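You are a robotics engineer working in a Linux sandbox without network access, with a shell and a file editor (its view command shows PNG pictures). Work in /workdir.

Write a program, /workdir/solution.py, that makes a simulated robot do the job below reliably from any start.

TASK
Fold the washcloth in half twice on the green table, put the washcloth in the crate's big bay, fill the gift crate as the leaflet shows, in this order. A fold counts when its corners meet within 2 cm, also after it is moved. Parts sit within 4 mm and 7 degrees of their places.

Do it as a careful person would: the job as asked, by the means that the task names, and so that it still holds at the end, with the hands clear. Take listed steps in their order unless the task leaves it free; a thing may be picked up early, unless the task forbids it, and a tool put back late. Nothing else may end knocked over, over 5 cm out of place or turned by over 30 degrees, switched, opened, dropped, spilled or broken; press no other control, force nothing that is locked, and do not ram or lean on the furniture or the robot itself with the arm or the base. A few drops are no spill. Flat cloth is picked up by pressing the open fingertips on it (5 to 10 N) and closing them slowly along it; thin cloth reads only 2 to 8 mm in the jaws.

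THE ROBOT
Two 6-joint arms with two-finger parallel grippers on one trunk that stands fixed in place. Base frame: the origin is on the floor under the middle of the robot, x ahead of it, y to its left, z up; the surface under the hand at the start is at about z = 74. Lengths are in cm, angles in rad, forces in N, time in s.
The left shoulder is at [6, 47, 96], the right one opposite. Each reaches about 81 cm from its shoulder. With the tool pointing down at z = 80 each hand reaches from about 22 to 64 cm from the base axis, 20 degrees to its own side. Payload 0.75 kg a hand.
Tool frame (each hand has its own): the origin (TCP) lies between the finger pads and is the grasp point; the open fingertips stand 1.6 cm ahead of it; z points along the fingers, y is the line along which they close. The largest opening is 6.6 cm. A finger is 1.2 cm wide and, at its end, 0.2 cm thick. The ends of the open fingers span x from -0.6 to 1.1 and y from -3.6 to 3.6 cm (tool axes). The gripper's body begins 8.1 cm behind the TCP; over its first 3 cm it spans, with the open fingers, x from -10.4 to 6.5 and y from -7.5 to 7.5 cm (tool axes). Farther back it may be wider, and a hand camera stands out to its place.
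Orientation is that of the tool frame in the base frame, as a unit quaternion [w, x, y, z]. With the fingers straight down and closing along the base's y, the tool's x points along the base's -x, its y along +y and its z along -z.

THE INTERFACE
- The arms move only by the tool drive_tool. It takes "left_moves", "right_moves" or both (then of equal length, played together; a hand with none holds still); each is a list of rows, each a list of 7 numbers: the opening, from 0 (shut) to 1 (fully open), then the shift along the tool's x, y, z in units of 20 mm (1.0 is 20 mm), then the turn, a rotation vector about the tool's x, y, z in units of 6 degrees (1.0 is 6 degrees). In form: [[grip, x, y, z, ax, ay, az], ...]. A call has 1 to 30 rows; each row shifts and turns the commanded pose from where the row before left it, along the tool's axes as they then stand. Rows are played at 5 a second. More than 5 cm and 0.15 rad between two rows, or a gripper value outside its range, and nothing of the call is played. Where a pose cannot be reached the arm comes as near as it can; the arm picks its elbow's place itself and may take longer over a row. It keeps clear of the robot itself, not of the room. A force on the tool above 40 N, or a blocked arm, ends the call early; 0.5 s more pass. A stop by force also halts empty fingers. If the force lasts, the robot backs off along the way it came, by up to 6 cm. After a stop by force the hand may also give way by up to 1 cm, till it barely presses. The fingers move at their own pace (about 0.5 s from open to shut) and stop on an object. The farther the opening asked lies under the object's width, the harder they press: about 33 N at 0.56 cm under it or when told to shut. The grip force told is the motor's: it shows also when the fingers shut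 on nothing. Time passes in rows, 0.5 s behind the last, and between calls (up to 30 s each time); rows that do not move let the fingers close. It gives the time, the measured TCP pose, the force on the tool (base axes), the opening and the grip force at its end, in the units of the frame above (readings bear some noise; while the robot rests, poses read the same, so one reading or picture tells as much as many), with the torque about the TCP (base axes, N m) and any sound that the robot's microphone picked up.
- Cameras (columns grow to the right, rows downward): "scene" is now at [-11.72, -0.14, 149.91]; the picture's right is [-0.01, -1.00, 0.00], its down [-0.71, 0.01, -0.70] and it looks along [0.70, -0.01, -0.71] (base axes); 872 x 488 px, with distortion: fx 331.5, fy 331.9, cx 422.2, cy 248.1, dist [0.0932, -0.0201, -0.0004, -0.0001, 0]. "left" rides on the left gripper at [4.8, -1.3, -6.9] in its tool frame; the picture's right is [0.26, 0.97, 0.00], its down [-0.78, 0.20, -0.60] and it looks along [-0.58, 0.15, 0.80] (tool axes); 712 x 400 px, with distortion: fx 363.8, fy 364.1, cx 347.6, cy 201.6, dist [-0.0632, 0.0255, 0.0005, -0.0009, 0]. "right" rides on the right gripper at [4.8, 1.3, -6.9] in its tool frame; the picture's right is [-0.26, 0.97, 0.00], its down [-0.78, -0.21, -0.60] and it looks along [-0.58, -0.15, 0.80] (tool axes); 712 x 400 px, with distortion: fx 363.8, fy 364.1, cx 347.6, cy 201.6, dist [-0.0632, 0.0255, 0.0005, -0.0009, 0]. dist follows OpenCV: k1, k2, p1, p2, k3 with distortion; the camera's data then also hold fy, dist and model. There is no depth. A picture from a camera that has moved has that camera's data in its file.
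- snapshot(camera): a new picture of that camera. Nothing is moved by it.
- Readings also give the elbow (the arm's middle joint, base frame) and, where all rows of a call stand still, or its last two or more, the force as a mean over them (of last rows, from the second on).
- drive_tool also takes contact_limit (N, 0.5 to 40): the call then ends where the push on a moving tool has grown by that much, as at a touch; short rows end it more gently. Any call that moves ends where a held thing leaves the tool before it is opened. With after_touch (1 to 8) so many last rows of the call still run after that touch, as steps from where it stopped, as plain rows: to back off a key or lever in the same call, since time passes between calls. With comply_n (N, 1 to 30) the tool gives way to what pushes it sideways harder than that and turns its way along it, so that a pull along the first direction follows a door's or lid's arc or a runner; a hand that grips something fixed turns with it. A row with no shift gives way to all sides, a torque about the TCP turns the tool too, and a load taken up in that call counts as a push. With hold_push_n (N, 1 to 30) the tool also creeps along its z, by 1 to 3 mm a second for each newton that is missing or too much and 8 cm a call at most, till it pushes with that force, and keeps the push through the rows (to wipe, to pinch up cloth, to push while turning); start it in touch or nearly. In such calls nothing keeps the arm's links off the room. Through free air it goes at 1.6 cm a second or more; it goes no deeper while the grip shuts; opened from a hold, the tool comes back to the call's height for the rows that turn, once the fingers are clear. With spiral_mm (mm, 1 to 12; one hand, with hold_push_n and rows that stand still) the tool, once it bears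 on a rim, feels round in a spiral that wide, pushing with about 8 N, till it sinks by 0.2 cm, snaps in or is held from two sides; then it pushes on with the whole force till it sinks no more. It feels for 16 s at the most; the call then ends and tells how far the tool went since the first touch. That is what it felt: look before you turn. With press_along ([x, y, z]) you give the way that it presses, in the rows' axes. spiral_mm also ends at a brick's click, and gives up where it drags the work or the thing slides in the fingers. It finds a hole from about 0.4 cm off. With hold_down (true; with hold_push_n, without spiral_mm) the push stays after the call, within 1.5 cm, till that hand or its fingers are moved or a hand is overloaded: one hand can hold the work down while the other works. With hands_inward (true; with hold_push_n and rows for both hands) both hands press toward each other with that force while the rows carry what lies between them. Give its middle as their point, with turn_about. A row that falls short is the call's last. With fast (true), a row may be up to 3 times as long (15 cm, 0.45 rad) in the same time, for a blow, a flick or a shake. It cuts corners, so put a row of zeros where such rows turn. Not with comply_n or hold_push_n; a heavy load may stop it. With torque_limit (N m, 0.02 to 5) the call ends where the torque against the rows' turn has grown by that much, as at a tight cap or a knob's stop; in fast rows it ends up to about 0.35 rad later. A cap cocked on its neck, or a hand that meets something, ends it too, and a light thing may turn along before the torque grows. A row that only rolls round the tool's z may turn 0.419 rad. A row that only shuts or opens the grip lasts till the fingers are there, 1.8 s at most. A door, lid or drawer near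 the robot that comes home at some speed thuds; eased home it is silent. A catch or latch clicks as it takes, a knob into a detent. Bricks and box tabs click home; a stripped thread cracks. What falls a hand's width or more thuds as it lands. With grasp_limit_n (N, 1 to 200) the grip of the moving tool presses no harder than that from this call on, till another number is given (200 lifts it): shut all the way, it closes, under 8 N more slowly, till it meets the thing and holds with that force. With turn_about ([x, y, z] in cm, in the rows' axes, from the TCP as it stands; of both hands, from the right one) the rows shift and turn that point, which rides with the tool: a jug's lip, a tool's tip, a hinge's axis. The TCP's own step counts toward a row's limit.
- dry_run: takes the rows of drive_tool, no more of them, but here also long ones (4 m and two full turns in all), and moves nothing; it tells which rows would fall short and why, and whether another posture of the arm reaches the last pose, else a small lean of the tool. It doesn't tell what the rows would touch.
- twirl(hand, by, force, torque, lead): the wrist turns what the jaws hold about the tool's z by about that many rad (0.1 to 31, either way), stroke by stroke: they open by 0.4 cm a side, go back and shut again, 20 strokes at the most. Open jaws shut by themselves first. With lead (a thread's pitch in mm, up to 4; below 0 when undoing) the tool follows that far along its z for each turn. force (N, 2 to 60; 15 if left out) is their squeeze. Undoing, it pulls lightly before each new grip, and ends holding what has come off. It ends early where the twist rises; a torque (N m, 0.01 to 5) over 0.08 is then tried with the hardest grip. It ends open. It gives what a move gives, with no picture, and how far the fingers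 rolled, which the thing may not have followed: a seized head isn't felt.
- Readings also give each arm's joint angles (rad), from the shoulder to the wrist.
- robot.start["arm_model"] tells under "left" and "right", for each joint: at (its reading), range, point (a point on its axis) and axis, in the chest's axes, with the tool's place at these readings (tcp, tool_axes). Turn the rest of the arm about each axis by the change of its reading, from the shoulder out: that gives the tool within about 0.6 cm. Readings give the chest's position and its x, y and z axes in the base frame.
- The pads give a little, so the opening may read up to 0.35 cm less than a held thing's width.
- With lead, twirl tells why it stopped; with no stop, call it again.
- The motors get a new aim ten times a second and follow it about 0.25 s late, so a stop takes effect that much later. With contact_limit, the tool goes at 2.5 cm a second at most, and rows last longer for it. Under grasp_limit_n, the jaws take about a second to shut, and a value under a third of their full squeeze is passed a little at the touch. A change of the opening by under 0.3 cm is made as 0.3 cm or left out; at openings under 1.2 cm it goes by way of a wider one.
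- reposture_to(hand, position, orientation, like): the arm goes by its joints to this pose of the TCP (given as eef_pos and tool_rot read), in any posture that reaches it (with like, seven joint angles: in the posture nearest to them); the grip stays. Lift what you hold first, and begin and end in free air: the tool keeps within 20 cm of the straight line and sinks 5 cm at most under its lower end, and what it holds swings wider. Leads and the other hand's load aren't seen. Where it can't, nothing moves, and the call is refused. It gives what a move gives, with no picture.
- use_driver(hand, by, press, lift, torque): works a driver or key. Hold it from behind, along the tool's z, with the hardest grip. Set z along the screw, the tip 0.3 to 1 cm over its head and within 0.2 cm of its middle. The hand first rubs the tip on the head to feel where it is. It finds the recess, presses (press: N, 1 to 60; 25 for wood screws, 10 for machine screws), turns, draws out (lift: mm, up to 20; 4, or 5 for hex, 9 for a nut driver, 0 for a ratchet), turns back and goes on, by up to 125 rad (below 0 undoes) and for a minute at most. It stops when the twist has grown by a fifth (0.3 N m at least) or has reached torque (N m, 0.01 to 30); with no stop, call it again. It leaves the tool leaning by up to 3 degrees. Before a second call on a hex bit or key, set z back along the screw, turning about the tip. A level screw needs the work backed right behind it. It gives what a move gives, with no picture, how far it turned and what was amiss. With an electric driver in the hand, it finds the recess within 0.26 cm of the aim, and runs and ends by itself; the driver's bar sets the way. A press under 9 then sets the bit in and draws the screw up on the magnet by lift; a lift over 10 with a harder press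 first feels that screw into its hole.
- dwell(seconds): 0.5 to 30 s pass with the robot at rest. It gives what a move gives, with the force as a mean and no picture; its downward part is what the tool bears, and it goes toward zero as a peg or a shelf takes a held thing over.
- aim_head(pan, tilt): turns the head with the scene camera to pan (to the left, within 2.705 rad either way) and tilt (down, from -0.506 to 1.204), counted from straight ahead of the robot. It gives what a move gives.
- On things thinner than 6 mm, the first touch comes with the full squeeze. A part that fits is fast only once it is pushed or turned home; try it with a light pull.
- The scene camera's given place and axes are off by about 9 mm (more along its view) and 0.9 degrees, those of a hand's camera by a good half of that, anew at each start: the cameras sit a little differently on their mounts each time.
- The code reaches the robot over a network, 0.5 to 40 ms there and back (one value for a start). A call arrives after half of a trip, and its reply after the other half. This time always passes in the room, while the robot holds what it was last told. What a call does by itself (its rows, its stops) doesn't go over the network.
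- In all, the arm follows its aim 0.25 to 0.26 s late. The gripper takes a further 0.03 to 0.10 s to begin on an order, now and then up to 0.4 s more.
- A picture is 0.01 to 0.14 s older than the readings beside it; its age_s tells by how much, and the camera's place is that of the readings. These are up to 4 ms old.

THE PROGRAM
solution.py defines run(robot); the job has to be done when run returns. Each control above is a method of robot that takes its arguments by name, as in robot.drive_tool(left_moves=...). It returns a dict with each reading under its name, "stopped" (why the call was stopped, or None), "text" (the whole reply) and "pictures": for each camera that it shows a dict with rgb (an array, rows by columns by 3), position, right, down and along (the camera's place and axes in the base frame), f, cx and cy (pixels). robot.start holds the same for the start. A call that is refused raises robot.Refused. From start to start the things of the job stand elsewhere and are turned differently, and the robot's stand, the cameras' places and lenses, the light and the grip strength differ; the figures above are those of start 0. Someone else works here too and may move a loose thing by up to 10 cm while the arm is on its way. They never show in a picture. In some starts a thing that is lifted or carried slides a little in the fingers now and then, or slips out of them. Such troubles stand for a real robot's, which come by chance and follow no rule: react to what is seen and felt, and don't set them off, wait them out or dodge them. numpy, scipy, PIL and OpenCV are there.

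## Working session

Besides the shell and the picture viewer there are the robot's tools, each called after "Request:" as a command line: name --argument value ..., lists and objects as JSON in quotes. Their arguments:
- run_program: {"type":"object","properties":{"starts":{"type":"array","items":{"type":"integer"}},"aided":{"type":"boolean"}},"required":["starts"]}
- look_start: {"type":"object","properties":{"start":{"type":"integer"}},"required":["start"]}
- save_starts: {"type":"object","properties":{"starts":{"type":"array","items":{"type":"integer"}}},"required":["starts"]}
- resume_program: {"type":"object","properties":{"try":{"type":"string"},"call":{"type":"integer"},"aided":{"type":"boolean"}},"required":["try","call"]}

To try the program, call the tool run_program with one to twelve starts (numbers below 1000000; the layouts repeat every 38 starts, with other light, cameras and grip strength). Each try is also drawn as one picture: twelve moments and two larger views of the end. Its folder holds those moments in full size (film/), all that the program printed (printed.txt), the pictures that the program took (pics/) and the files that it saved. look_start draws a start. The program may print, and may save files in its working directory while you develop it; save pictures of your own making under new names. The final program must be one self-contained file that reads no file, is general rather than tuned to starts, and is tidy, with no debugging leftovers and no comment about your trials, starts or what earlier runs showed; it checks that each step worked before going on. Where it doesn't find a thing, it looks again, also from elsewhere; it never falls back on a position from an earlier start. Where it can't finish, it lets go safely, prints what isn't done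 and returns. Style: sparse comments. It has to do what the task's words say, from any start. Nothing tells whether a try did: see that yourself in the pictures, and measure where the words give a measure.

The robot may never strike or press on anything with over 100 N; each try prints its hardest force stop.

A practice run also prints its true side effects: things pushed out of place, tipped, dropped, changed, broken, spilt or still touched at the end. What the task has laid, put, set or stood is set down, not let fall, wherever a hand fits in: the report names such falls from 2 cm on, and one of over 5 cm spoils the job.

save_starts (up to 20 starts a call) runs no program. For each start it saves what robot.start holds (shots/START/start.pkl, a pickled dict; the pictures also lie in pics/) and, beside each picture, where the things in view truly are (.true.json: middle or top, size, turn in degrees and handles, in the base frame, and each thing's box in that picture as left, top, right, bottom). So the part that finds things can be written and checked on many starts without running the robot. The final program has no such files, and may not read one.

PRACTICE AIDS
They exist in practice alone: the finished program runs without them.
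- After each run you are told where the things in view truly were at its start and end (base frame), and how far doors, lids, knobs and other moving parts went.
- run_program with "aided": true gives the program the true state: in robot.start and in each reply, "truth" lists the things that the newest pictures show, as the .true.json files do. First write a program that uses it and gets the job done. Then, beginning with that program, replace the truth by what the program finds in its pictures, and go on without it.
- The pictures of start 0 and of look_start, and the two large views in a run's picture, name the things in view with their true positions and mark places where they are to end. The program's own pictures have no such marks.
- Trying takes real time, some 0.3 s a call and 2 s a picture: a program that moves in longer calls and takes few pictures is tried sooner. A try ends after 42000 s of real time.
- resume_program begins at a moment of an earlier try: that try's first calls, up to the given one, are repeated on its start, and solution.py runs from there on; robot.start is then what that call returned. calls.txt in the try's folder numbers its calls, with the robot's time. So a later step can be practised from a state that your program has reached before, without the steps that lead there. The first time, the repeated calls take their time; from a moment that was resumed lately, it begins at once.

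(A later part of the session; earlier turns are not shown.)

```bash
cd /workdir && cat src/b_vision.py src/e_setup.py
```

```text
from src.a_base import *


# Pictures and edge fitting

PAINT = {
    "table": ((112, 156, 135),) * 2,
    "wood": ((208, 180, 135), (128, 96, 58)),
    "rack": ((165, 132, 95), (100, 76, 50)),
    "purple": ((118, 76, 116), (68, 38, 64)),
    "card": ((225, 222, 212), (165, 160, 150)),
    "brass": ((190, 150, 45), (105, 80, 22)),
    "cloth": ((222, 196, 62), (170, 145, 40)),
    "orange": ((235, 140, 55), (170, 90, 25)),
    "blue": ((75, 120, 200), (35, 70, 140)),
    "pink": ((232, 150, 190), (165, 95, 125)),
    "green": ((80, 165, 95), (42, 105, 55)),
    "white": ((232, 236, 238), (165, 170, 168)),
    "black": ((62, 66, 72), (28, 31, 33)),
    "finger": ((30, 32, 32),) * 2,
}


# Log red/green, log blue/green, and the range of log brightness, all against the table's colour
TONES = (("table", 0, 0, -0.9, 0.4), ("cloth", 0.41, -0.87, -1.2, 0.5), ("cloth", 0.36, -0.6, -0.8, 0.5),
         ("wood", 0.46, -0.23, -1.0, 0.5), ("orange", 0.78, -0.75, -0.9, 0.3), ("orange", 0.66, -0.34, 0, 0.4),
         ("blue", -0.3, 0.57, -0.9, 0.1), ("pink", 0.65, 0.28, -0.35, 0.6), ("purple", 0.62, 0.33, -1.6, -0.45),
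         ("green", -0.31, -0.35, -1.0, 0.1), ("white", 0.24, 0.1, -0.05, 0.9), ("black", 0.2, 0.15, -2.5, -0.6))


def tones(img):
    log = np.log(img + 2)
    return np.stack([log[..., 0] - log[..., 1], log[..., 2] - log[..., 1], log.mean(-1)], -1)


class View:
    """One picture with its lens; points are in the camera's own frame."""

    def __init__(self, picture):
        self.rgb = np.ascontiguousarray(picture["rgb"][..., :3])
        self.h, self.w = self.rgb.shape[:2]
        self.f = vec(picture["f"], picture.get("fy", picture["f"]))
        self.c = vec(picture["cx"], picture["cy"]) - 0.5
        self.dist = np.array(picture.get("dist", np.zeros(5)), float)
        U, _, V = np.linalg.svd(np.array([picture["right"], picture["down"], picture["along"]], float).T)
        self.told = pose(picture["position"], U @ V)
        self.img = self.rgb.astype(np.float32)
        self.free = np.ones((self.h, self.w), bool)
        self.label = self.arm = None

    def cover(self, P):
        """Leaves out what lies behind a convex body."""
        uv = self.project(P[np.hypot(P[:, 0], P[:, 1]) < 1.7 * P[:, 2]])
        if len(uv) > 2:
            mask, hull = np.zeros((self.h, self.w), np.uint8), cv2.convexHull(uv.round().astype(np.int32))
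            cv2.fillConvexPoly(mask, hull, 1)
            self.free &= cv2.polylines(mask, [hull], True, 1, 6) == 0

    def table_tone(self):
        """The table's colour, from the part of it within reach, and how much of that shows."""
        P = np.stack(np.meshgrid(np.arange(28, 85.0), np.arange(-55, 45.0), [TABLE]), -1).reshape(-1, 3)
        C = apply(inv(self.told), P)
        uv = self.project(C)
        tone = tones(self.sample(uv[self.sees(uv) & (C[:, 2] > 2)], cv2.blur(self.img, (3, 3))))
        middle = vec(-0.3, -0.14, 4.8)
        for width in (0.17, 0.1, 0.06):
            m = (np.abs(tone - middle) < (width, width, 0.7)).all(1)
            middle = np.median(tone[m], 0) if m.any() else middle
        return middle, m.sum()

    def sort_colours(self, table):
        tone = tones(cv2.GaussianBlur(self.img, (0, 0), 0.8)) - table.astype(np.float32)
        gap = np.array([np.hypot(np.hypot(tone[..., 0] - a, tone[..., 1] - b),
                                 0.5 * (tone[..., 2] - np.clip(tone[..., 2], low, high)))
                        for _, a, b, low, high in TONES])
        self.label = np.where((gap.min(0) < 0.25) & self.free, gap.argmin(0), -1)

    def shows(self, camera, P, *paints):
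        """For points in the base frame: 1 where the picture has one of the paints."""
        C = apply(inv(camera), P)
        uv = self.project(C)
        return self.sample(uv, self.mask(*paints).astype(np.float32)) * (self.sees(uv, 0) & (C[..., 2] > 1))

    def mask(self, *paints):
        return np.isin(self.label, [i for i, tone in enumerate(TONES) if tone[0] in paints])

    def project(self, P):
        P = np.asarray(P, float)
        n = P[..., :2] / np.maximum(P[..., 2:], 1e-3)
        r2 = np.minimum((n * n).sum(-1), 3.0)
        k1, k2, p1, p2, k3 = self.dist
        x, y = np.clip(n[..., 0], -2, 2), np.clip(n[..., 1], -2, 2)
        skew = np.stack([2 * p1 * x * y + p2 * (r2 + 2 * x * x), p1 * (r2 + 2 * y * y) + 2 * p2 * x * y], -1)
        return (n * (1 + r2 * (k1 + r2 * (k2 + r2 * k3)))[..., None] + skew) * self.f + self.c

    def rays(self, uv):
        uv = np.asarray(uv, float)
        d = np.concatenate([(uv - self.c) / self.f, np.ones(uv.shape[:-1] + (1,))], -1)
        for _ in range(8):
            d[..., :2] += 0.9 * (uv - self.project(d)) / self.f
        return unit(d)

    def sees(self, uv, margin=3):
        u, v = uv[..., 0], uv[..., 1]
        inside = (u > margin) & (v > margin) & (u < self.w - 1 - margin) & (v < self.h - 1 - margin)
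        return inside & self.free[np.clip(v, 0, self.h - 1).astype(int), np.clip(u, 0, self.w - 1).astype(int)]

    def sample(self, uv, img=None):
        img = self.img if img is None else img
        flat = np.asarray(uv, np.float32).reshape(-1, 2)
        n = len(flat)
        grid = np.zeros((-(-max(n, 1) // 512) * 512, 2), np.float32)
        grid[:n] = flat
        out = cv2.remap(img, grid.reshape(-1, 512, 2), None, cv2.INTER_LINEAR, borderMode=cv2.BORDER_REPLICATE)
        return out.reshape((-1,) + img.shape[2:])[:n].reshape(uv.shape[:-1] + img.shape[2:])


class Shape:
    """Boxes (x0, x1, y0, y1, z0, z1, paint) and upright cylinders (radius, z0, z1, paint)."""

    def __init__(self, boxes=(), tubes=(), step=0.5):
        self.boxes, self.tubes = list(boxes), list(tubes)
        P, D = [np.zeros((0, 3))], [np.zeros((0, 3))]
        for box in self.boxes:
            span = np.reshape(box[:6], (3, 2)).astype(float)
            for a in range(3):
                length = span[a, 1] - span[a, 0]
                n = max(1, int(round(length / step)))
                for u in span[(a + 1) % 3]:
                    for v in span[(a + 2) % 3]:
                        p = np.zeros((n, 3))
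                        p[:, a] = span[a, 0] + (np.arange(n) + 0.5) * length / n
                        p[:, (a + 1) % 3], p[:, (a + 2) % 3] = u, v
                        P.append(p)
                        D.append(np.tile(np.eye(3)[a], (n, 1)))
        feet = []
        for r, z0, z1, _ in self.tubes:
            a = np.linspace(0, 2 * np.pi, int(2 * np.pi * r / step) + 1)[1:]
            P.append(np.c_[r * np.cos(a), r * np.sin(a), np.full(len(a), z1)])
            D.append(np.c_[-np.sin(a), np.cos(a), 0 * a])
            feet.append(P[-1] + Z * (z0 - z1))
        self.P, self.D, self.step = np.vstack(P), np.vstack(D), step
        self.hull = np.vstack(P + feet)
        self.middle = (self.hull.min(0) + self.hull.max(0)) / 2
        self.radius = np.linalg.norm(self.hull - self.middle, axis=1).max()

    def edges(self, eye):
        P, D = [self.P], [self.D]
        for r, z0, z1, _ in self.tubes:
            d = np.hypot(eye[0], eye[1])
            z = np.arange(z0 + self.step / 2, z1, self.step)
            for s in (-1, 1) if d > r else ():
                a = np.arctan2(eye[1], eye[0]) + s * np.arccos(r / d)
                P.append(np.c_[np.full(len(z), r * np.cos(a)), np.full(len(z), r * np.sin(a)), z])
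                D.append(np.tile(Z, (len(z), 1)))
        return np.vstack(P), np.vstack(D)

    def distance(self, P):
        """Signed distance from each point to the nearest solid."""
        gaps = [np.abs(P - np.reshape(b[:6], (3, 2)).mean(1)) - np.ptp(np.reshape(b[:6], (3, 2)), axis=1) / 2
                for b in self.boxes]
        gaps += [np.c_[np.hypot(P[:, 0], P[:, 1]) - r, np.abs(P[:, 2] - (z0 + z1) / 2) - (z1 - z0) / 2]
                 for r, z0, z1, _ in self.tubes]
        return np.min([np.linalg.norm(np.maximum(g, 0), axis=1) + np.minimum(g.max(1), 0) for g in gaps], 0)

    def hits(self, o, d):
        """Yields depth, face axis and paint of each solid along the rays."""
        d = np.where(np.abs(d) < 1e-9, 1e-9, d)
        for box in self.boxes:
            a, b = (np.array(box[0:6:2]) - o) / d, (np.array(box[1:6:2]) - o) / d
            near = np.minimum(a, b)
            t = near.max(1)
            yield np.where((t < np.maximum(a, b).min(1)) & (t > 0), t, np.inf), near.argmax(1), box[6]
        for r, z0, z1, paint in self.tubes:
            A, B = (d[:, :2] ** 2).sum(1), d[:, :2] @ o[:2]
            disc = B * B - A * (o[:2] @ o[:2] - r * r)
            root = np.sqrt(np.maximum(disc, 0))
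            a, b = (z0 - o[2]) / d[:, 2], (z1 - o[2]) / d[:, 2]
            side, cap = (-B - root) / A, np.minimum(a, b)
            t = np.maximum(side, cap)
            hit = (disc > 0) & (t > 0) & (t < np.minimum((root - B) / A, np.maximum(a, b)))
            yield np.where(hit, t, np.inf), np.where(cap > side, 2, 0), paint


def cast(camera, rays, scene):
    """Depth, expected colour and index of the thing that each ray meets first."""
    down = (rays @ camera[:3, :3].T)[:, 2]
    depth = np.where(down < -1e-3, (TABLE - camera[2, 3]) / np.minimum(down, -1e-3), 1e3) + 0.02
    colour = np.tile(vec(*PAINT["table"][0]), (len(rays), 1))
    index = np.full(len(rays), -1)
    for k, (shape, T) in enumerate(scene):
        M = inv(T) @ camera
        for t, axis, paint in shape.hits(M[:3, 3], rays @ M[:3, :3].T):
            m = t < depth
            depth[m], index[m] = t[m], k
            colour[m] = np.array(PAINT[paint])[(axis[m] != 2).astype(int)]
    return depth, colour, index


def image_normals(view, P, D):
    uv = view.project(P)
    t = unit(view.project(P + 0.01 * D) - uv)
    return uv, np.stack([-t[:, 1], t[:, 0]], -1)


def visible_edges(view, camera, shape, T, others=(), margin=3):
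    """Edge points of a shape that should show, with the colour step across each and its width in pixels."""
    M = inv(camera) @ T
    P, D = shape.edges(inv(M)[:3, 3])
    C = apply(M, P)
    uv, n = image_normals(view, C, D @ M[:3, :3].T)
    m = (C[:, 2] > 2) & (view.sees(uv, margin) | (margin < 0)) & (apply(T, P)[:, 2] > TABLE + 0.7)
    P, D, C, uv, n = P[m], D[m], C[m], uv[m], n[m]
    scene = [(shape, T), *others]
    (d0, c0, i0), (d1, c1, i1) = (cast(camera, view.rays(uv + s * 0.4 * n), scene) for s in (-1, 1))
    far = np.linalg.norm(C, axis=1)
    slack = (0.8 if shape.tubes else 0.25) + 0.015 * far
    own = ((i0 == 0) & (np.abs(d0 - far) < slack)) | ((i1 == 0) & (np.abs(d1 - far) < slack))
    m = own & (np.minimum(d0, d1) > far - slack) & (np.linalg.norm(c1 - c0, axis=1) > 25)
    return P[m], D[m], (c1 - c0)[m], np.maximum(1, (0.05 if shape.tubes else 0) * view.f[0] / far[m])


def find_steps(view, uv, n, step, reach):
    """Offset along each normal to the expected colour step, and how clear it is."""
    s = np.arange(-reach - 2, reach + 2.01, 0.5)
    line = uv[:, None] + s[:, None] * n[:, None]
    t = np.stack([n[:, 1], -n[:, 0]], -1)[:, None]
    profile = sum(view.sample(line + k * t) for k in (-2, -1, 0, 1, 2)) / 5
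    slope = profile[:, 3:] + profile[:, 2:-1] - profile[:, 1:-2] - profile[:, :-3]
    s = (s[1:-2] + s[2:-1]) / 2
    size = np.linalg.norm(step, axis=1)
    along = np.einsum("ijk,ik->ij", slope, step / size[:, None])
    g = (along - 0.5 * np.sqrt(np.maximum((slope ** 2).sum(-1) - along ** 2, 0))) / size[:, None]
    peak = (g[:, 1:-1] >= g[:, :-2]) & (g[:, 1:-1] > g[:, 2:])
    merit = np.where(peak, np.minimum(g[:, 1:-1], 0.6) * np.exp(-0.7 * (s[1:-1] / reach) ** 2), -1)
    i, k = np.arange(len(uv)), merit.argmax(1) + 1
    a, b, c = along[i, k - 1], along[i, k], along[i, k + 1]
    offset = s[k] + 0.5 * np.clip(0.5 * (a - c) / np.minimum(a - 2 * b + c, -1e-6), -1, 1)
    good = (merit.max(1) > 0) & view.sees(uv + offset[:, None] * n)
    return offset, np.where(good, np.clip((g[i, k] - 0.06) / 0.25, 0, 1), 0)


def edge_terms(view, M, edges, reach):
    """Pixel offsets of the edges, their weights, and their slopes against a twist of the shape."""
    P, D, step, width = edges
    R = M[:3, :3]
    C = apply(M, P)
    uv, n = image_normals(view, C, D @ R.T)
    offset, clear = find_steps(view, uv, n * width[:, None], step, reach)
    G = np.stack([((view.project(C + 0.01 * R[:, a]) - uv) * n).sum(1) * 100 / width for a in range(3)], -1)
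    return offset, clear, np.c_[G, np.cross(P, G)]


def fit_edges(view, M, edges, cov, reaches=(8, 5, 3, 2, 2), expected=None):
    """Refines a shape's pose M in the camera; cov is the doubt about the expected pose, in the shape's frame.
    Gives the pose, the information that the picture holds on it and the share of edges found."""
    start, prior = M if expected is None else expected, np.linalg.inv(cov)
    info, share = np.zeros((6, 6)), 0.0
    if len(edges[0]) < 6:
        return M, info, share
    for reach in reaches:
        offset, clear, J = edge_terms(view, M, edges, reach)
        x0, x = untwist(inv(start) @ M), np.zeros(6)
        for scale in (reach / 2, reach / 4, reach / 4):
            w = clear / (1 + ((offset - J @ x) / scale) ** 2) ** 2 / (0.35 * reach) ** 2
            info = (J * w[:, None]).T @ J
            x = np.linalg.solve(info + prior, J.T @ (w * offset) - prior @ x0)
        M = M @ twist(x)
        share = np.mean((clear > 0.15) & (np.abs(offset - J @ x) < 1.0))
    return M, info, share


def search_edges(view, M, edges, cov, count=6):
    """Poses within cov at which the picture shows most of the expected colour steps."""
    rng = np.random.default_rng(0)
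    pick = rng.permutation(len(edges[0]))[:160]
    P, D, step = (e[pick] for e in edges[:3])
    _, n = image_normals(view, apply(M, P), D @ M[:3, :3].T)
    step = unit(step).astype(np.float32)
    root = np.linalg.cholesky(cov)
    spread = np.median(np.std([view.project(apply(M @ twist(root @ z), P)) for z in rng.normal(size=(20, 6))], 0))
    zs = rng.normal(size=(2500, 6)) * 1.2
    for blur, width in ((spread / 5, 0.3), (spread / 9, 0.15), (spread / 16, 0.07), (spread / 25, 0)):
        blur = max(blur, 1.0)
        soft = cv2.GaussianBlur(view.img, (0, 0), blur * 0.7)
        x = zs @ root.T
        C = np.einsum("kij,nj->kni", Rotation.from_rotvec(x[:, 3:]).as_matrix(), P) + x[:, None, :3]
        uv = view.project(apply(M, C))
        g = view.sample(uv + blur * n, soft) - view.sample(uv - blur * n, soft)
        along = (g * step).sum(-1)
        match = np.clip(along - 0.5 * np.sqrt(np.maximum((g * g).sum(-1) - along ** 2, 0)), -15, 40) / 40
        score = (match * view.sees(uv)).mean(1) - 0.002 * (zs * zs).sum(1)
        zs = zs[np.argsort(-score)]
        if width:
            zs = np.vstack([zs[:40], np.repeat(zs[:40], 25, 0) + width * rng.normal(size=(1000, 6))])
    keep = [zs[0]]
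    for z in zs[1:200]:
        if len(keep) < count and min(np.linalg.norm(z - k) for k in keep) > 0.8:
            keep.append(z)
    return [M @ twist(root @ z) for z in keep]


def match_shape(view, shape, T, expected, cov, others=(), reach=8):
    """Fits a shape that stands at T and is expected, with doubt cov, at a pose in the camera."""
    def edges(M):
        return visible_edges(view, T @ inv(M), shape, T, others)

    first = edges(expected)
    if len(first[0]) < 12:
        return expected, np.zeros((6, 6)), 0.0
    best = fit_edges(view, expected, first, cov, (reach, 0.6 * reach, 3, 2, 2))
    if best[2] < 0.8:
        for M in search_edges(view, expected, first, cov):
            best = max(best, fit_edges(view, M, edges(M), cov, expected=expected), key=lambda fit: fit[2])
    M, (P, D, step, width) = best[0], edges(best[0])
    if shape.tubes:
        # Round things mirror and shade, so the colour steps are taken as they come.
        uv, n = image_normals(view, apply(M, P), D @ M[:3, :3].T)
        soft, n = cv2.blur(view.img, (3, 3)), 2.5 * n * width[:, None]
        step = 90 * unit(view.sample(uv + n, soft) - view.sample(uv - n, soft) + 1e-3)
    return fit_edges(view, M, (P, D, step, width), cov, (3, 2, 2), expected)
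from src.d_world import *


# Getting ready

PLATFORM = Shape([(-30, 18.3, -60, 60, 0, 83.1, "black")], step=50)
PARK = {name: pose((32, 50 * side, 99), DOWN) for name, side in SIDE.items()}
PANS = (-0.1, 0.3, -0.5)


def facing(yaw, lean=0.0):
    """Fingers down, camera looking toward yaw; a lean swings the fingertips that way."""
    return rz(yaw) @ ry(-lean) @ DOWN


def tip_pose(p, R):
    return pose(p - 1.6 * R[:, 2], R)


def bearing(arm, p):
    d = vec(*p[:2]) - shoulder(arm.name)[:2]
    return np.degrees(np.arctan2(d[1], d[0]))


def vantage(arm, target, R, distance, spot=(0, -0.3)):
    """The tool's pose from which the hand's camera shows a target at a spot of its picture."""
    return pose(target - distance * R @ arm.mount[:3, :3] @ unit(vec(*spot, 1)) - R @ arm.mount[:3, 3], R)


class Setup:
    def __init__(self, robot):
        self.body = Body(robot)
        self.world = World(self.body)
        self.left, self.right = self.arms = self.body.arms
        self.pan = None

    def room(self, arm, q, width=None, without=(), floor=True):
        P, radius = arm.hull(q, width)
        return min(self.world.clearance(P, radius, without, floor), (PLATFORM.distance(P) - radius).min())

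    def fits(self, arm, poses, width=None, without=(), least=0.3):
        """Tells whether an arm reaches all the poses and touches nothing there but the table."""
        return all(arm.reaches(T, 0.02) for T in poses) and all(
            self.room(arm, arm.joints(T), width, without, False) > least for T in poses)

    def apart(self, q_left, q_right):
        (P, r), (Q, s) = self.left.hull(q_left), self.right.hull(q_right)
        thin = cKDTree(P[r == 0]).query(Q)[0] - s
        thick = np.linalg.norm(P[r > 0][:, None] - Q, axis=2) - r[r > 0][:, None] - s
        return min(thin.min(), thick.min())

    def raised(self, arm, T, height):
        """Joint angles for a pose higher up, and nearer or more upright where it has to be."""
        back = unit((shoulder(arm.name) - T[:3, 3]) * (1, 1, 0))
        up = shifted(T, Z * max(0, height - T[2, 3]))
        upright = pose(up[:3, 3], rexp(np.cross(T[:3, 2], -Z)) @ T[:3, :3])
        poses = (shifted(blend(up, upright, t), back * d) for d in range(0, 20, 2) for t in (0, 0.3, 0.6, 1))
        return arm.joints(next((U for U in poses if arm.reaches(U)), T))

    def route(self, arm, goal):
        """The lowest of a few ways to a goal that keeps clear of things."""
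        here, end = arm.target(), arm.joints(goal)
        ends = [(T[:3, 3], self.room(arm, q)) for T, q in ((here, arm.aim), (goal, end))]
        ways = []
        for height in (0, 84, 89, 94, 100, 107):
            stops = [arm.aim] + [self.raised(arm, T, height) for T in (here, goal) if T[2, 3] < height - 1] + [end]
            spare = min(self.room(arm, q) - min(
                [2.0] + [room - 0.2 + 0.15 * np.linalg.norm(arm.tool(q)[:3, 3] - p) for p, room in ends])
                for a, b in zip(stops, stops[1:]) for q in arm.swing(b, a, step=2.0))
            ways.append((spare, [q for a, b in zip(stops, stops[1:]) for q in arm.swing(b, a, step=4.0, turn=0.135)]))
            if spare >= 0:
                break
        spare, path = max(ways, key=lambda way: way[0])
        if spare < -1.0:
            raise Trouble(f"the {arm.name} arm has no free way")
        return path

    def travel(self, goals, last=None):
        """Takes hands to their goals; one of them may be held back to arrive last."""
        for _ in range(3):
            for arm in goals:
                if arm.lost:
                    self.body.anchor(arm)
            paths = {arm: arm.eased(self.route(arm, goal)) for arm, goal in goals.items()}
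            if last:
                wait = max(len(path) for arm, path in paths.items() if arm is not last) + 4 - len(paths[last])
                paths[last] = [last.aim] * wait + paths[last]
            stopped = self.body.play(paths)
            if not stopped:
                return
            if "left the tool" in stopped:
                raise Slip("something has slipped out of the fingers")
            self.body.play({arm: arm.swing(arm.aim + (0, -0.07, -0.03, 0, 0.1, 0), step=0.9) for arm in goals})
        raise Trouble(f"an arm was stopped on its way ({stopped})")

    def sweep(self, keys, step=1.5, **options):
        """Moves hands in step with each other along straight lines through their poses."""
        paths = {arm: [] for arm in keys}
        chains = {arm: [arm.target(), *poses] for arm, poses in keys.items()}
        for legs in zip(*(zip(chain, chain[1:]) for chain in chains.values())):
            moves = np.array([untwist(inv(A) @ B) for A, B in legs])
            n = int(max(np.linalg.norm(moves[:, :3], axis=1).max() / step,
                        np.linalg.norm(moves[:, 3:], axis=1).max() / 0.12)) + 1
            for arm, (A, B) in zip(keys, legs):
                paths[arm] += [arm.joints(blend(A, B, (i + 1) / n)) for i in range(n)]
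        return self.body.play(paths, **options)

    def park(self, *arms):
        goals = {arm: PARK[arm.name] for arm in arms or self.arms
                 if arm.lost or not np.allclose(arm.target(), PARK[arm.name], atol=0.3)}
        if goals:
            self.travel(goals)

    def gaze(self, pan):
        if pan != self.pan:
            self.pan = pan
            self.body.call("aim_head", pan=pan, tilt=0.85)

    def overlook(self, arm, target, yaw, distance=30):
        """A pose from which a hand's camera shows a target, or None."""
        poses = (vantage(arm, target, facing(yaw, lean), distance) for lean in range(0, 60, 5))
        return next((T for T in poses if arm.reaches(T)), None)

    def other_views(self):
        """Pictures from ever more places, for something that did not show."""
        for arm, x, y in ((self.right, 66, -45), (self.right, 64, -18), (self.right, 40, -33), (self.left, 45, 33),
                          (self.left, 58, 8)):
            T = self.overlook(arm, vec(x, y, TABLE + 3), bearing(arm, (x, y)), 36)
            if T is not None:
                self.park(*(other for other in self.arms if other is not arm))
                self.travel({arm: T})
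                yield self.world.look(arm)
        self.park()
        for pan in (*PANS[1:], PANS[0]):
            self.gaze(pan)
            yield self.world.look()

    def survey(self):
        """With both hands parked, sees where everything stands now. Gives the jars that do not show."""
        world = self.world
        self.park()
        self.gaze(PANS[0])
        view = world.look()
        lost = [name for name in ("crate", "rack") if not world.track(view, name) and name not in world.found]
        if world.front is None:
            world.find_table(view)
        if world.leaflet is None:
            world.find_leaflet(view)
        missing = [paint for paint in JARS if paint not in world.packed and not world.find_jar(view, paint)]
        for name in lost:
            if not any(world.find(view, name) for view in self.other_views()):
                raise Trouble(f"the {name} was not found")
        return missing

    def inspect(self, views):
        """Lets hands look at the crate or the rack: views gives each a name, a target and a heading."""
        goals = {arm: self.overlook(arm, target, yaw) for arm, (_, target, yaw) in views.items()}
        goals = {arm: T for arm, T in goals.items() if T is not None}
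        if goals:
            self.travel(goals)
        for arm in goals:
            self.world.observe(self.world.look(arm), views[arm][0])

    def prepare(self):
        """Finds the things, and learns from several views how far the cameras and arms are off."""
        world = self.world
        self.park()
        for arm in self.arms:
            for yaw in (25, -25, None):
                if arm.fit_mount(world.look(arm)):
                    break
                if yaw is None:
                    raise Trouble(f"the {arm.name} camera does not show the fingers")
                self.travel({arm: pose((40, 35 * arm.side, 96), facing(yaw, -15))})
        self.survey()
        crate, rack = (apply(world.place(name), 3 * Z) for name in ("crate", "rack"))
        for yaw in (0, 80, -80):
            self.inspect({self.left: ("rack", rack, -yaw), self.right: ("crate", crate, yaw)})
        self.park(self.right)
        self.inspect({self.left: ("crate", crate + 10 * Y, -70)})
        world.leaflet = None
```

```bash
cd /workdir && cat src/d_world.py
```

```text
from src.c_robot import *


# Where things are

def boxes_at(T, boxes):
    """Boxes that were moved and turned by quarters."""
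    corners = [apply(T, np.reshape(box[:6], (3, 2)).T.astype(float)) for box in boxes]
    return [(*np.c_[P.min(0), P.max(0)].ravel(), box[6]) for P, box in zip(corners, boxes)]


CRATE = [(-10.2, 10.2, -17.1, 17.1, 0, 0.6, "wood"), (-9.6, 9.6, -3.7, -3.1, 0.6, 5.2, "wood"),
         (-10.2, -9.6, -17.1, 17.1, 0, 5.2, "wood"), (9.6, 10.2, -17.1, 17.1, 0, 5.2, "wood"),
         (-9.6, 9.6, -17.1, -16.5, 0, 5.2, "wood"), (-9.6, 9.6, 16.5, 17.1, 0, 5.2, "wood")]
RACK = [(-10.4, 10.4, -5.6, 5.6, 0, 1.4, "rack")]
PLATES = {
    "long": [(-9.5, 9.5, -0.15, 0.15, 0, 2.1, "purple")]
    + [(a, b, -0.15, 0.15, 2.1, 4.2, "purple") for a, b in ((-9.5, -3.45), (-3.05, 3.05), (3.45, 9.5))],
    "short": [(-6.3, 6.3, -0.15, 0.15, 2.2, 4.2, "purple")]
    + [(a, b, -0.15, 0.15, 0, 2.2, "purple") for a, b in ((-6.3, -0.18), (0.18, 6.3))],
    "card": [(-2.5, 2.5, -0.1, 0.1, 0, 5.6, "card")]}
SLOTS = (("long", pose((0, 4.5, 0.4))), ("short", pose((-3.2, 0, 0.4))), ("short", pose((-3.2, -4.5, 0.4))),
         ("card", pose((7.25, -2.2, 0.4))))


def rack_shape(slots):
    return Shape(RACK + [box for kind, T in slots for box in boxes_at(T, PLATES[kind])])


JARS = {paint: Shape(tubes=[(2.5, 0, 7.05, paint), (1.28, 7.05, 9.76, paint)], step=0.3) for paint in ("orange", "blue")}
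JARS |= {paint: Shape(tubes=[(2.6, 0, top, paint)], step=0.3)
         for paint, top in (("pink", 7.4), ("green", 7.4), ("white", 6.4), ("black", 6.4))}
LEAFLET = Shape([(0, 1, -21, 21, 0, 28.2, "card")], step=5)
PLAY = np.radians((0.06, 0.1, 0.1, 0.3, 0.3, 0.3))
PARTS = {"scene": slice(0, 6), "crate": slice(6, 9), "rack": slice(9, 12), "left": slice(12, 30),
         "right": slice(30, 48), "held": slice(48, 54)}


def on_plane(view, camera, uv, z):
    d = view.rays(uv) @ camera[:3, :3].T
    return camera[:3, 3] + d * ((z - camera[2, 3]) / np.minimum(d[..., 2:], -0.05))


def blobs(mask, least=30):
    """Outlines of a mask's patches, the largest first."""
    found = cv2.findContours(mask.astype(np.uint8), cv2.RETR_EXTERNAL, cv2.CHAIN_APPROX_NONE)[0]
    return [c[:, 0].astype(float) for c in sorted(found, key=cv2.contourArea, reverse=True) if cv2.contourArea(c) > least]


def rectangle(P):
    """Middle, length, width and the long side's angle of the smallest rectangle round points."""
    middle, (a, b), angle = cv2.minAreaRect(P[:, :2].astype(np.float32))
    return vec(*middle), max(a, b), min(a, b), np.radians(angle + 90 * (b > a))


def locate_jar(view, camera, paint, spots):
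    """The spot on which a jar's colour best fills its outline without spilling over, and the score."""
    tubes = JARS[paint].tubes
    spots = spots[view.shows(camera, spots + Z * (tubes[-1][2] - 0.3), paint) > 0.5]
    if not len(spots):
        return None, 0.0
    ahead = unit((spots - camera[:3, 3]) * (1, 1, 0))
    frames = np.stack([ahead, np.cross(Z, ahead), np.broadcast_to(Z, ahead.shape)], 1)
    turn = np.linspace(0, 2 * np.pi, 8, endpoint=False)
    inside = [(0.75 * r * np.cos(a), 0.75 * r * np.sin(a), z) for r, _, top, _ in tubes for a in turn
              for z in (top - 0.1, top - 1.2)]
    r, _, top, _ = tubes[-1]
    outside = [((r + 0.9) * np.cos(a), (r + 0.9) * np.sin(a), top + 0.2) for a in np.linspace(-1, 1, 5)]
    outside += [(0, s * (tubes[0][0] + 0.8), tubes[0][2] - d) for s in (-1, 1) for d in (0, 1, 2)]
    foot = [(0, s * 1.6, z) for s in (-1, 0, 1) for z in (0.8, 2, 3.2)]
    def share(P, *paints):
        return view.shows(camera, spots[:, None] + np.array(P) @ frames, *paints).mean(1)

    score = share(inside, paint) - share(outside, paint) - 0.5 * share(foot, "table") + 0.2 * share(outside, "table")
    return spots[score.argmax()], score.max()


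def table_spots(x0, x1, y0, y1, step):
    return np.stack(np.meshgrid(np.arange(x0, x1, step), np.arange(y0, y1, step), [TABLE]), -1).reshape(-1, 3)


class World:
    """A Kalman filter over the crate, the rack, a held thing and the errors of the scene camera and both arms."""

    def __init__(self, body):
        self.body = body
        arm = np.r_[0.4, 0.4, 0.4, np.radians((0.45, 0.45, 0.45, 0.8, 1, 1, 1.5, 1.5, 2.5)), PLAY]
        self.x = np.zeros(54)
        self.cov = np.diag(np.r_[0.6, 0.6, 1.0, [0.01] * 3, np.zeros(6), arm, arm, np.zeros(6)] ** 2)
        for arm in body.arms:
            arm.error = self.x[PARTS[arm.name]]
        self.shapes = {"crate": Shape(CRATE), "rack": rack_shape(SLOTS)}
        self.found, self.jars, self.packed, self.leaflet = set(), {}, {}, None
        self.front = self.right_end = self.holder = self.grip = None
        self.tones = {}

    def look(self, arm=None):
        name = arm.name if arm else "scene"
        view = View(self.body.robot.snapshot(camera=name)["pictures"][name])
        view.arm = arm
        for other in self.body.arms:
            if other is arm:
                arm.mask_fingers(view)
            else:
                other.mask_arm(view, self.camera(view))
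        tone, share = view.table_tone()
        if share > self.tones.get(name, (0, -1))[1]:
            self.tones[name] = tone, share
        view.sort_colours(self.tones[name][0])
        return view

    def hold(self, arm, shape, grip, doubt):
        """From now on a shape rides with a hand, at about the pose grip in its frame; with no hand it stands there."""
        self.drop()
        self.holder, self.grip, self.shapes["held"] = arm, grip, shape
        self.reset("held", 0, doubt)
        if arm:
            arm.load = apply(grip, shape.hull[::1 + len(shape.hull) // 120])

    def drop(self):
        if self.holder:
            self.holder.load = np.zeros((0, 3))
        self.holder = self.grip = None

    def in_hand(self, x=None):
        return self.grip @ twist((self.x if x is None else x)[PARTS["held"]])

    def solids(self, *without):
        """Everything known to stand on the table, as shapes and their poses."""
        things = {name: (self.shapes[name], self.place(name)) for name in self.found}
        things |= {paint: (JARS[paint], pose(p)) for paint, p in self.jars.items()}
        things |= {paint: (JARS[paint], self.place("crate") @ pose(p)) for paint, p in self.packed.items()}
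        if self.leaflet is not None:
            things["leaflet"] = LEAFLET, self.leaflet
        return [thing for name, thing in things.items() if name not in without]

    def clearance(self, P, radius=0.0, without=(), floor=True):
        """How near points come to things; up to 3 cm is told."""
        radius = np.broadcast_to(radius, len(P))
        least = min(3.0, (P[:, 2] - radius).min() - TABLE) if floor else 3.0
        for shape, T in self.solids(*without):
            Q = apply(inv(T), P)
            near = np.linalg.norm(Q - shape.middle, axis=1) - radius < shape.radius + least
            if near.any():
                least = min(least, (shape.distance(Q[near]) - radius[near]).min())
        return least

    def place(self, name, x=None):
        x = self.x if x is None else x
        if name == "held":
            return (self.holder.tool(error=x[PARTS[self.holder.name]]) if self.holder else pose()) @ self.in_hand(x)
        x, y, yaw = x[PARTS[name]]
        return pose((x, y, TABLE), rexp(Z * yaw))

    def camera(self, view, x=None):
        x = self.x if x is None else x
        if view.arm:
            return view.arm.tool(error=x[PARTS[view.arm.name]]) @ view.arm.mount
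        return view.told @ twist(x[PARTS["scene"]])

    def reset(self, name, value, doubt):
        part = PARTS[name]
        self.x[part] = value
        self.cov[part], self.cov[:, part] = 0, 0
        self.cov[part, part] = np.diag(vec(*doubt) ** 2)

    def age(self):
        """The play in a joint is forgotten as the joint moves."""
        for arm in self.body.arms:
            i = np.arange(len(self.x))[PARTS[arm.name]][12:]
            keep = np.exp(-arm.travel / 0.12 - arm.travel.max() / 1.0)
            self.x[i] *= keep
            self.cov[i] *= keep[:, None]
            self.cov[:, i] *= keep
            self.cov[i, i] += (1 - keep ** 2) * PLAY ** 2
            arm.travel = np.zeros(6)

    def relation(self, view, name):
        """A thing's pose in the camera as a function of the state, its slopes, and the doubt about it."""
        def seen(x):
            return inv(self.camera(view, x)) @ self.place(name, x)

        H = slopes(lambda d: seen(self.x + d), len(self.x))
        J = slopes(lambda d: twist(d) @ seen(self.x), 6)
        noise = J @ np.diag(vec(0.03, 0.03, 0.06, 0.001, 0.001, 0.001) ** 2) @ J.T
        for _, _, top, _ in self.shapes[name].tubes[:1]:
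            tilts = 0.03 * np.array([(0, top, 0, 1, 0, 0), (-top, 0, 0, 0, 1, 0)])
            noise += tilts.T @ tilts
        return seen, H, H @ self.cov @ H.T + noise

    def around(self, name):
        """All that may hide a thing or show behind it."""
        held = [(self.shapes["held"], self.place("held"))] if self.grip is not None and name != "held" else []
        return self.solids(name) + held

    def match(self, view, name):
        """A thing's pose in a picture, the information on it, the share of its edges found, and the surprise."""
        self.age()
        seen, _, cov = self.relation(view, name)
        reach = 14 if name == "held" and view.arm else 8
        M, info, share = match_shape(view, self.shapes[name], self.place(name), seen(self.x), cov, self.around(name), reach)
        miss = untwist(inv(seen(self.x)) @ M)
        return M, info, share, miss @ np.linalg.solve(cov, miss)

    def loosen(self, name, times):
        """Allows for a thing having been pushed, or having slid in the fingers."""
        if name != "held":
            spread = np.diag((1.5, 1.5, 0.08))
        elif self.holder:
            spread = slopes(lambda d: twist(d) @ self.in_hand(), 6) * (0.6, 0.02, 0.6, 0.004, 0.1, 0.004)
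        else:
            spread = np.diag((1.0, 1.0, 0, 0, 0, 0))
        self.cov[PARTS[name], PARTS[name]] += times ** 2 * spread @ spread.T

    def observe(self, view, name, least=0.55):
        """Takes in what a picture shows of the crate, the rack or the held thing. Tells whether it was found."""
        M, info, share, surprise = self.match(view, name)
        limit = 12 if view.arm or name == "held" else 4
        stages = ((0.3, 0.75), (1, 0.65)) if name != "held" else ((1, 0.75), (3, least))[:2 if self.holder else 1]
        for times, enough in stages:
            if share >= enough and surprise <= limit:
                break
            cov = self.cov.copy()
            self.loosen(name, times)
            wide = self.match(view, name)
            self.body.note("wide", times, share, surprise, wide[2:])
            if wide[2] > max(0.68 if name == "held" else least, share + (0.15 if surprise <= limit else -0.03)):
                M, info, share, surprise = wide
            else:
                self.cov = cov
        self.body.note("observe", name, view.arm and view.arm.name, share, surprise, untwist(inv(self.relation(view, name)[0](self.x)) @ M))
        if share < least:
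            return False
        start = self.x.copy()
        for _ in range(3):
            seen, H, cov = self.relation(view, name)
            gain = self.cov @ H.T @ np.linalg.inv(cov)
            self.x[:] = start + gain @ (untwist(inv(seen(self.x)) @ M) + H @ (self.x - start))
        self.cov -= gain @ (cov - np.linalg.inv(info + np.linalg.inv(cov))) @ gain.T
        self.cov = (self.cov + self.cov.T) / 2
        return True

    def find(self, view, name):
        """Finds the crate or the rack anywhere in a picture."""
        paints, height, size, turn = {"crate": (("wood",), 3.0, (35, 24), np.pi / 2),
                                      "rack": (("wood", "purple"), 1.5, (22, 14), 0)}[name]
        mask = cv2.morphologyEx(view.mask(*paints).astype(np.uint8), cv2.MORPH_CLOSE, np.ones((3, 3)))
        mask = cv2.morphologyEx(mask, cv2.MORPH_OPEN, np.ones((5, 5)))
        before, tries = (self.x.copy(), self.cov.copy()), []
        for outline in blobs(mask, 300)[:4]:
            middle, length, width, yaw = rectangle(on_plane(view, self.camera(view), outline, TABLE + height))
            for half in (0, np.pi) if np.abs(vec(length, width) / size - 1).max() < 0.35 else ():
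                value = (*middle, (yaw + turn + half + np.pi) % (2 * np.pi) - np.pi)
                self.reset(name, value, (1.5, 1.5, 0.08))
                tries.append((self.match(view, name)[2], value))
        if tries:
            self.reset(name, max(tries)[1], (1.5, 1.5, 0.08))
            if self.observe(view, name):
                self.found.add(name)
                return True
        self.x[:], self.cov = before
        return False

    def track(self, view, name):
        """Looks for the crate or the rack where it stood, and then anywhere."""
        return name in self.found and self.observe(view, name, 0.7) or self.find(view, name)

    def find_table(self, view):
        """The green table's near edge and its right end."""
        spots = table_spots(15, 100, -95, 45, 0.5).reshape(280, 170, 3)
        green = view.shows(self.camera(view), spots, "table", "cloth") > 0.5
        self.front = spots[0, np.argmax(green[130:230].mean(0) > 0.5), 0]
        self.right_end = spots[np.argmax(green[:, 30:].mean(1) > 0.4), 0, 1]

    def find_leaflet(self, view):
        """The leaflet is a tent whose white front rises from the table."""
        camera, best = self.camera(view), 0.6
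        across = np.linspace(-20, 20, 9)
        probes = (([(0.25, y, 0.7) for y in across], "white", 0.2), ([(-0.9, y, 0) for y in across], "table", 0.25),
                  ([(0.36 * z, y, z) for y in across for z in (4, 10, 20)], "white", 0.35),
                  ([(0.36 * z, y, z) for y in (-21.8, 21.8) for z in (2, 5)], "table", 0.2))
        spots = table_spots(45, 95, -35, 40, 0.7)
        spots = spots[view.shows(camera, spots + 2 * Z + 0.7 * X, "table") < 0.5]
        for yaw in range(-30, 31, 2) if len(spots) else ():
            score = sum(weight * view.shows(camera, spots[:, None] + np.array(P) @ rz(yaw).T, paint).mean(1)
                        for P, paint, weight in probes)
            if score.max() > best:
                best, self.leaflet = score.max(), pose(spots[score.argmax()], rz(yaw) @ ry(20))

    def find_jar(self, view, paint):
        """Looks for a jar where it stood and then all over the green table, and takes note of where it stands."""
        camera, known = self.camera(view), self.jars.get(paint)
        areas = [table_spots(self.front, 100, self.right_end, 30, 0.5)]
        if known is not None:
            areas.insert(0, table_spots(known[0] - 2, known[0] + 2, known[1] - 2, known[1] + 2, 0.4))
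        for spots in areas:
            for shape, T in self.solids(*JARS):
                spots = spots[shape.distance(apply(inv(T), spots + 0.3 * Z)) > 1.5]
            if self.leaflet is not None:
                Q = apply(inv(self.leaflet), spots)
                spots = spots[(Q[:, 0] < 0) | (np.abs(Q[:, 1]) > 22)]
            spot, score = locate_jar(view, camera, paint, spots)
            self.body.note("jar", paint, spot, score)
            if score > 0.45:
                T, cov = pose(spot), np.diag(vec(0.5, 0.5, 0.1, 1e-3, 1e-3, 1e-3) ** 2)
                M, _, share = match_shape(view, JARS[paint], T, inv(camera) @ T, cov, self.solids(paint))
                self.body.note("fit", (camera @ M)[:3, 3], share)
                if share > 0.72:
                    self.jars[paint] = vec(*(camera @ M)[:2, 3], TABLE)
                    return True
        return False
```

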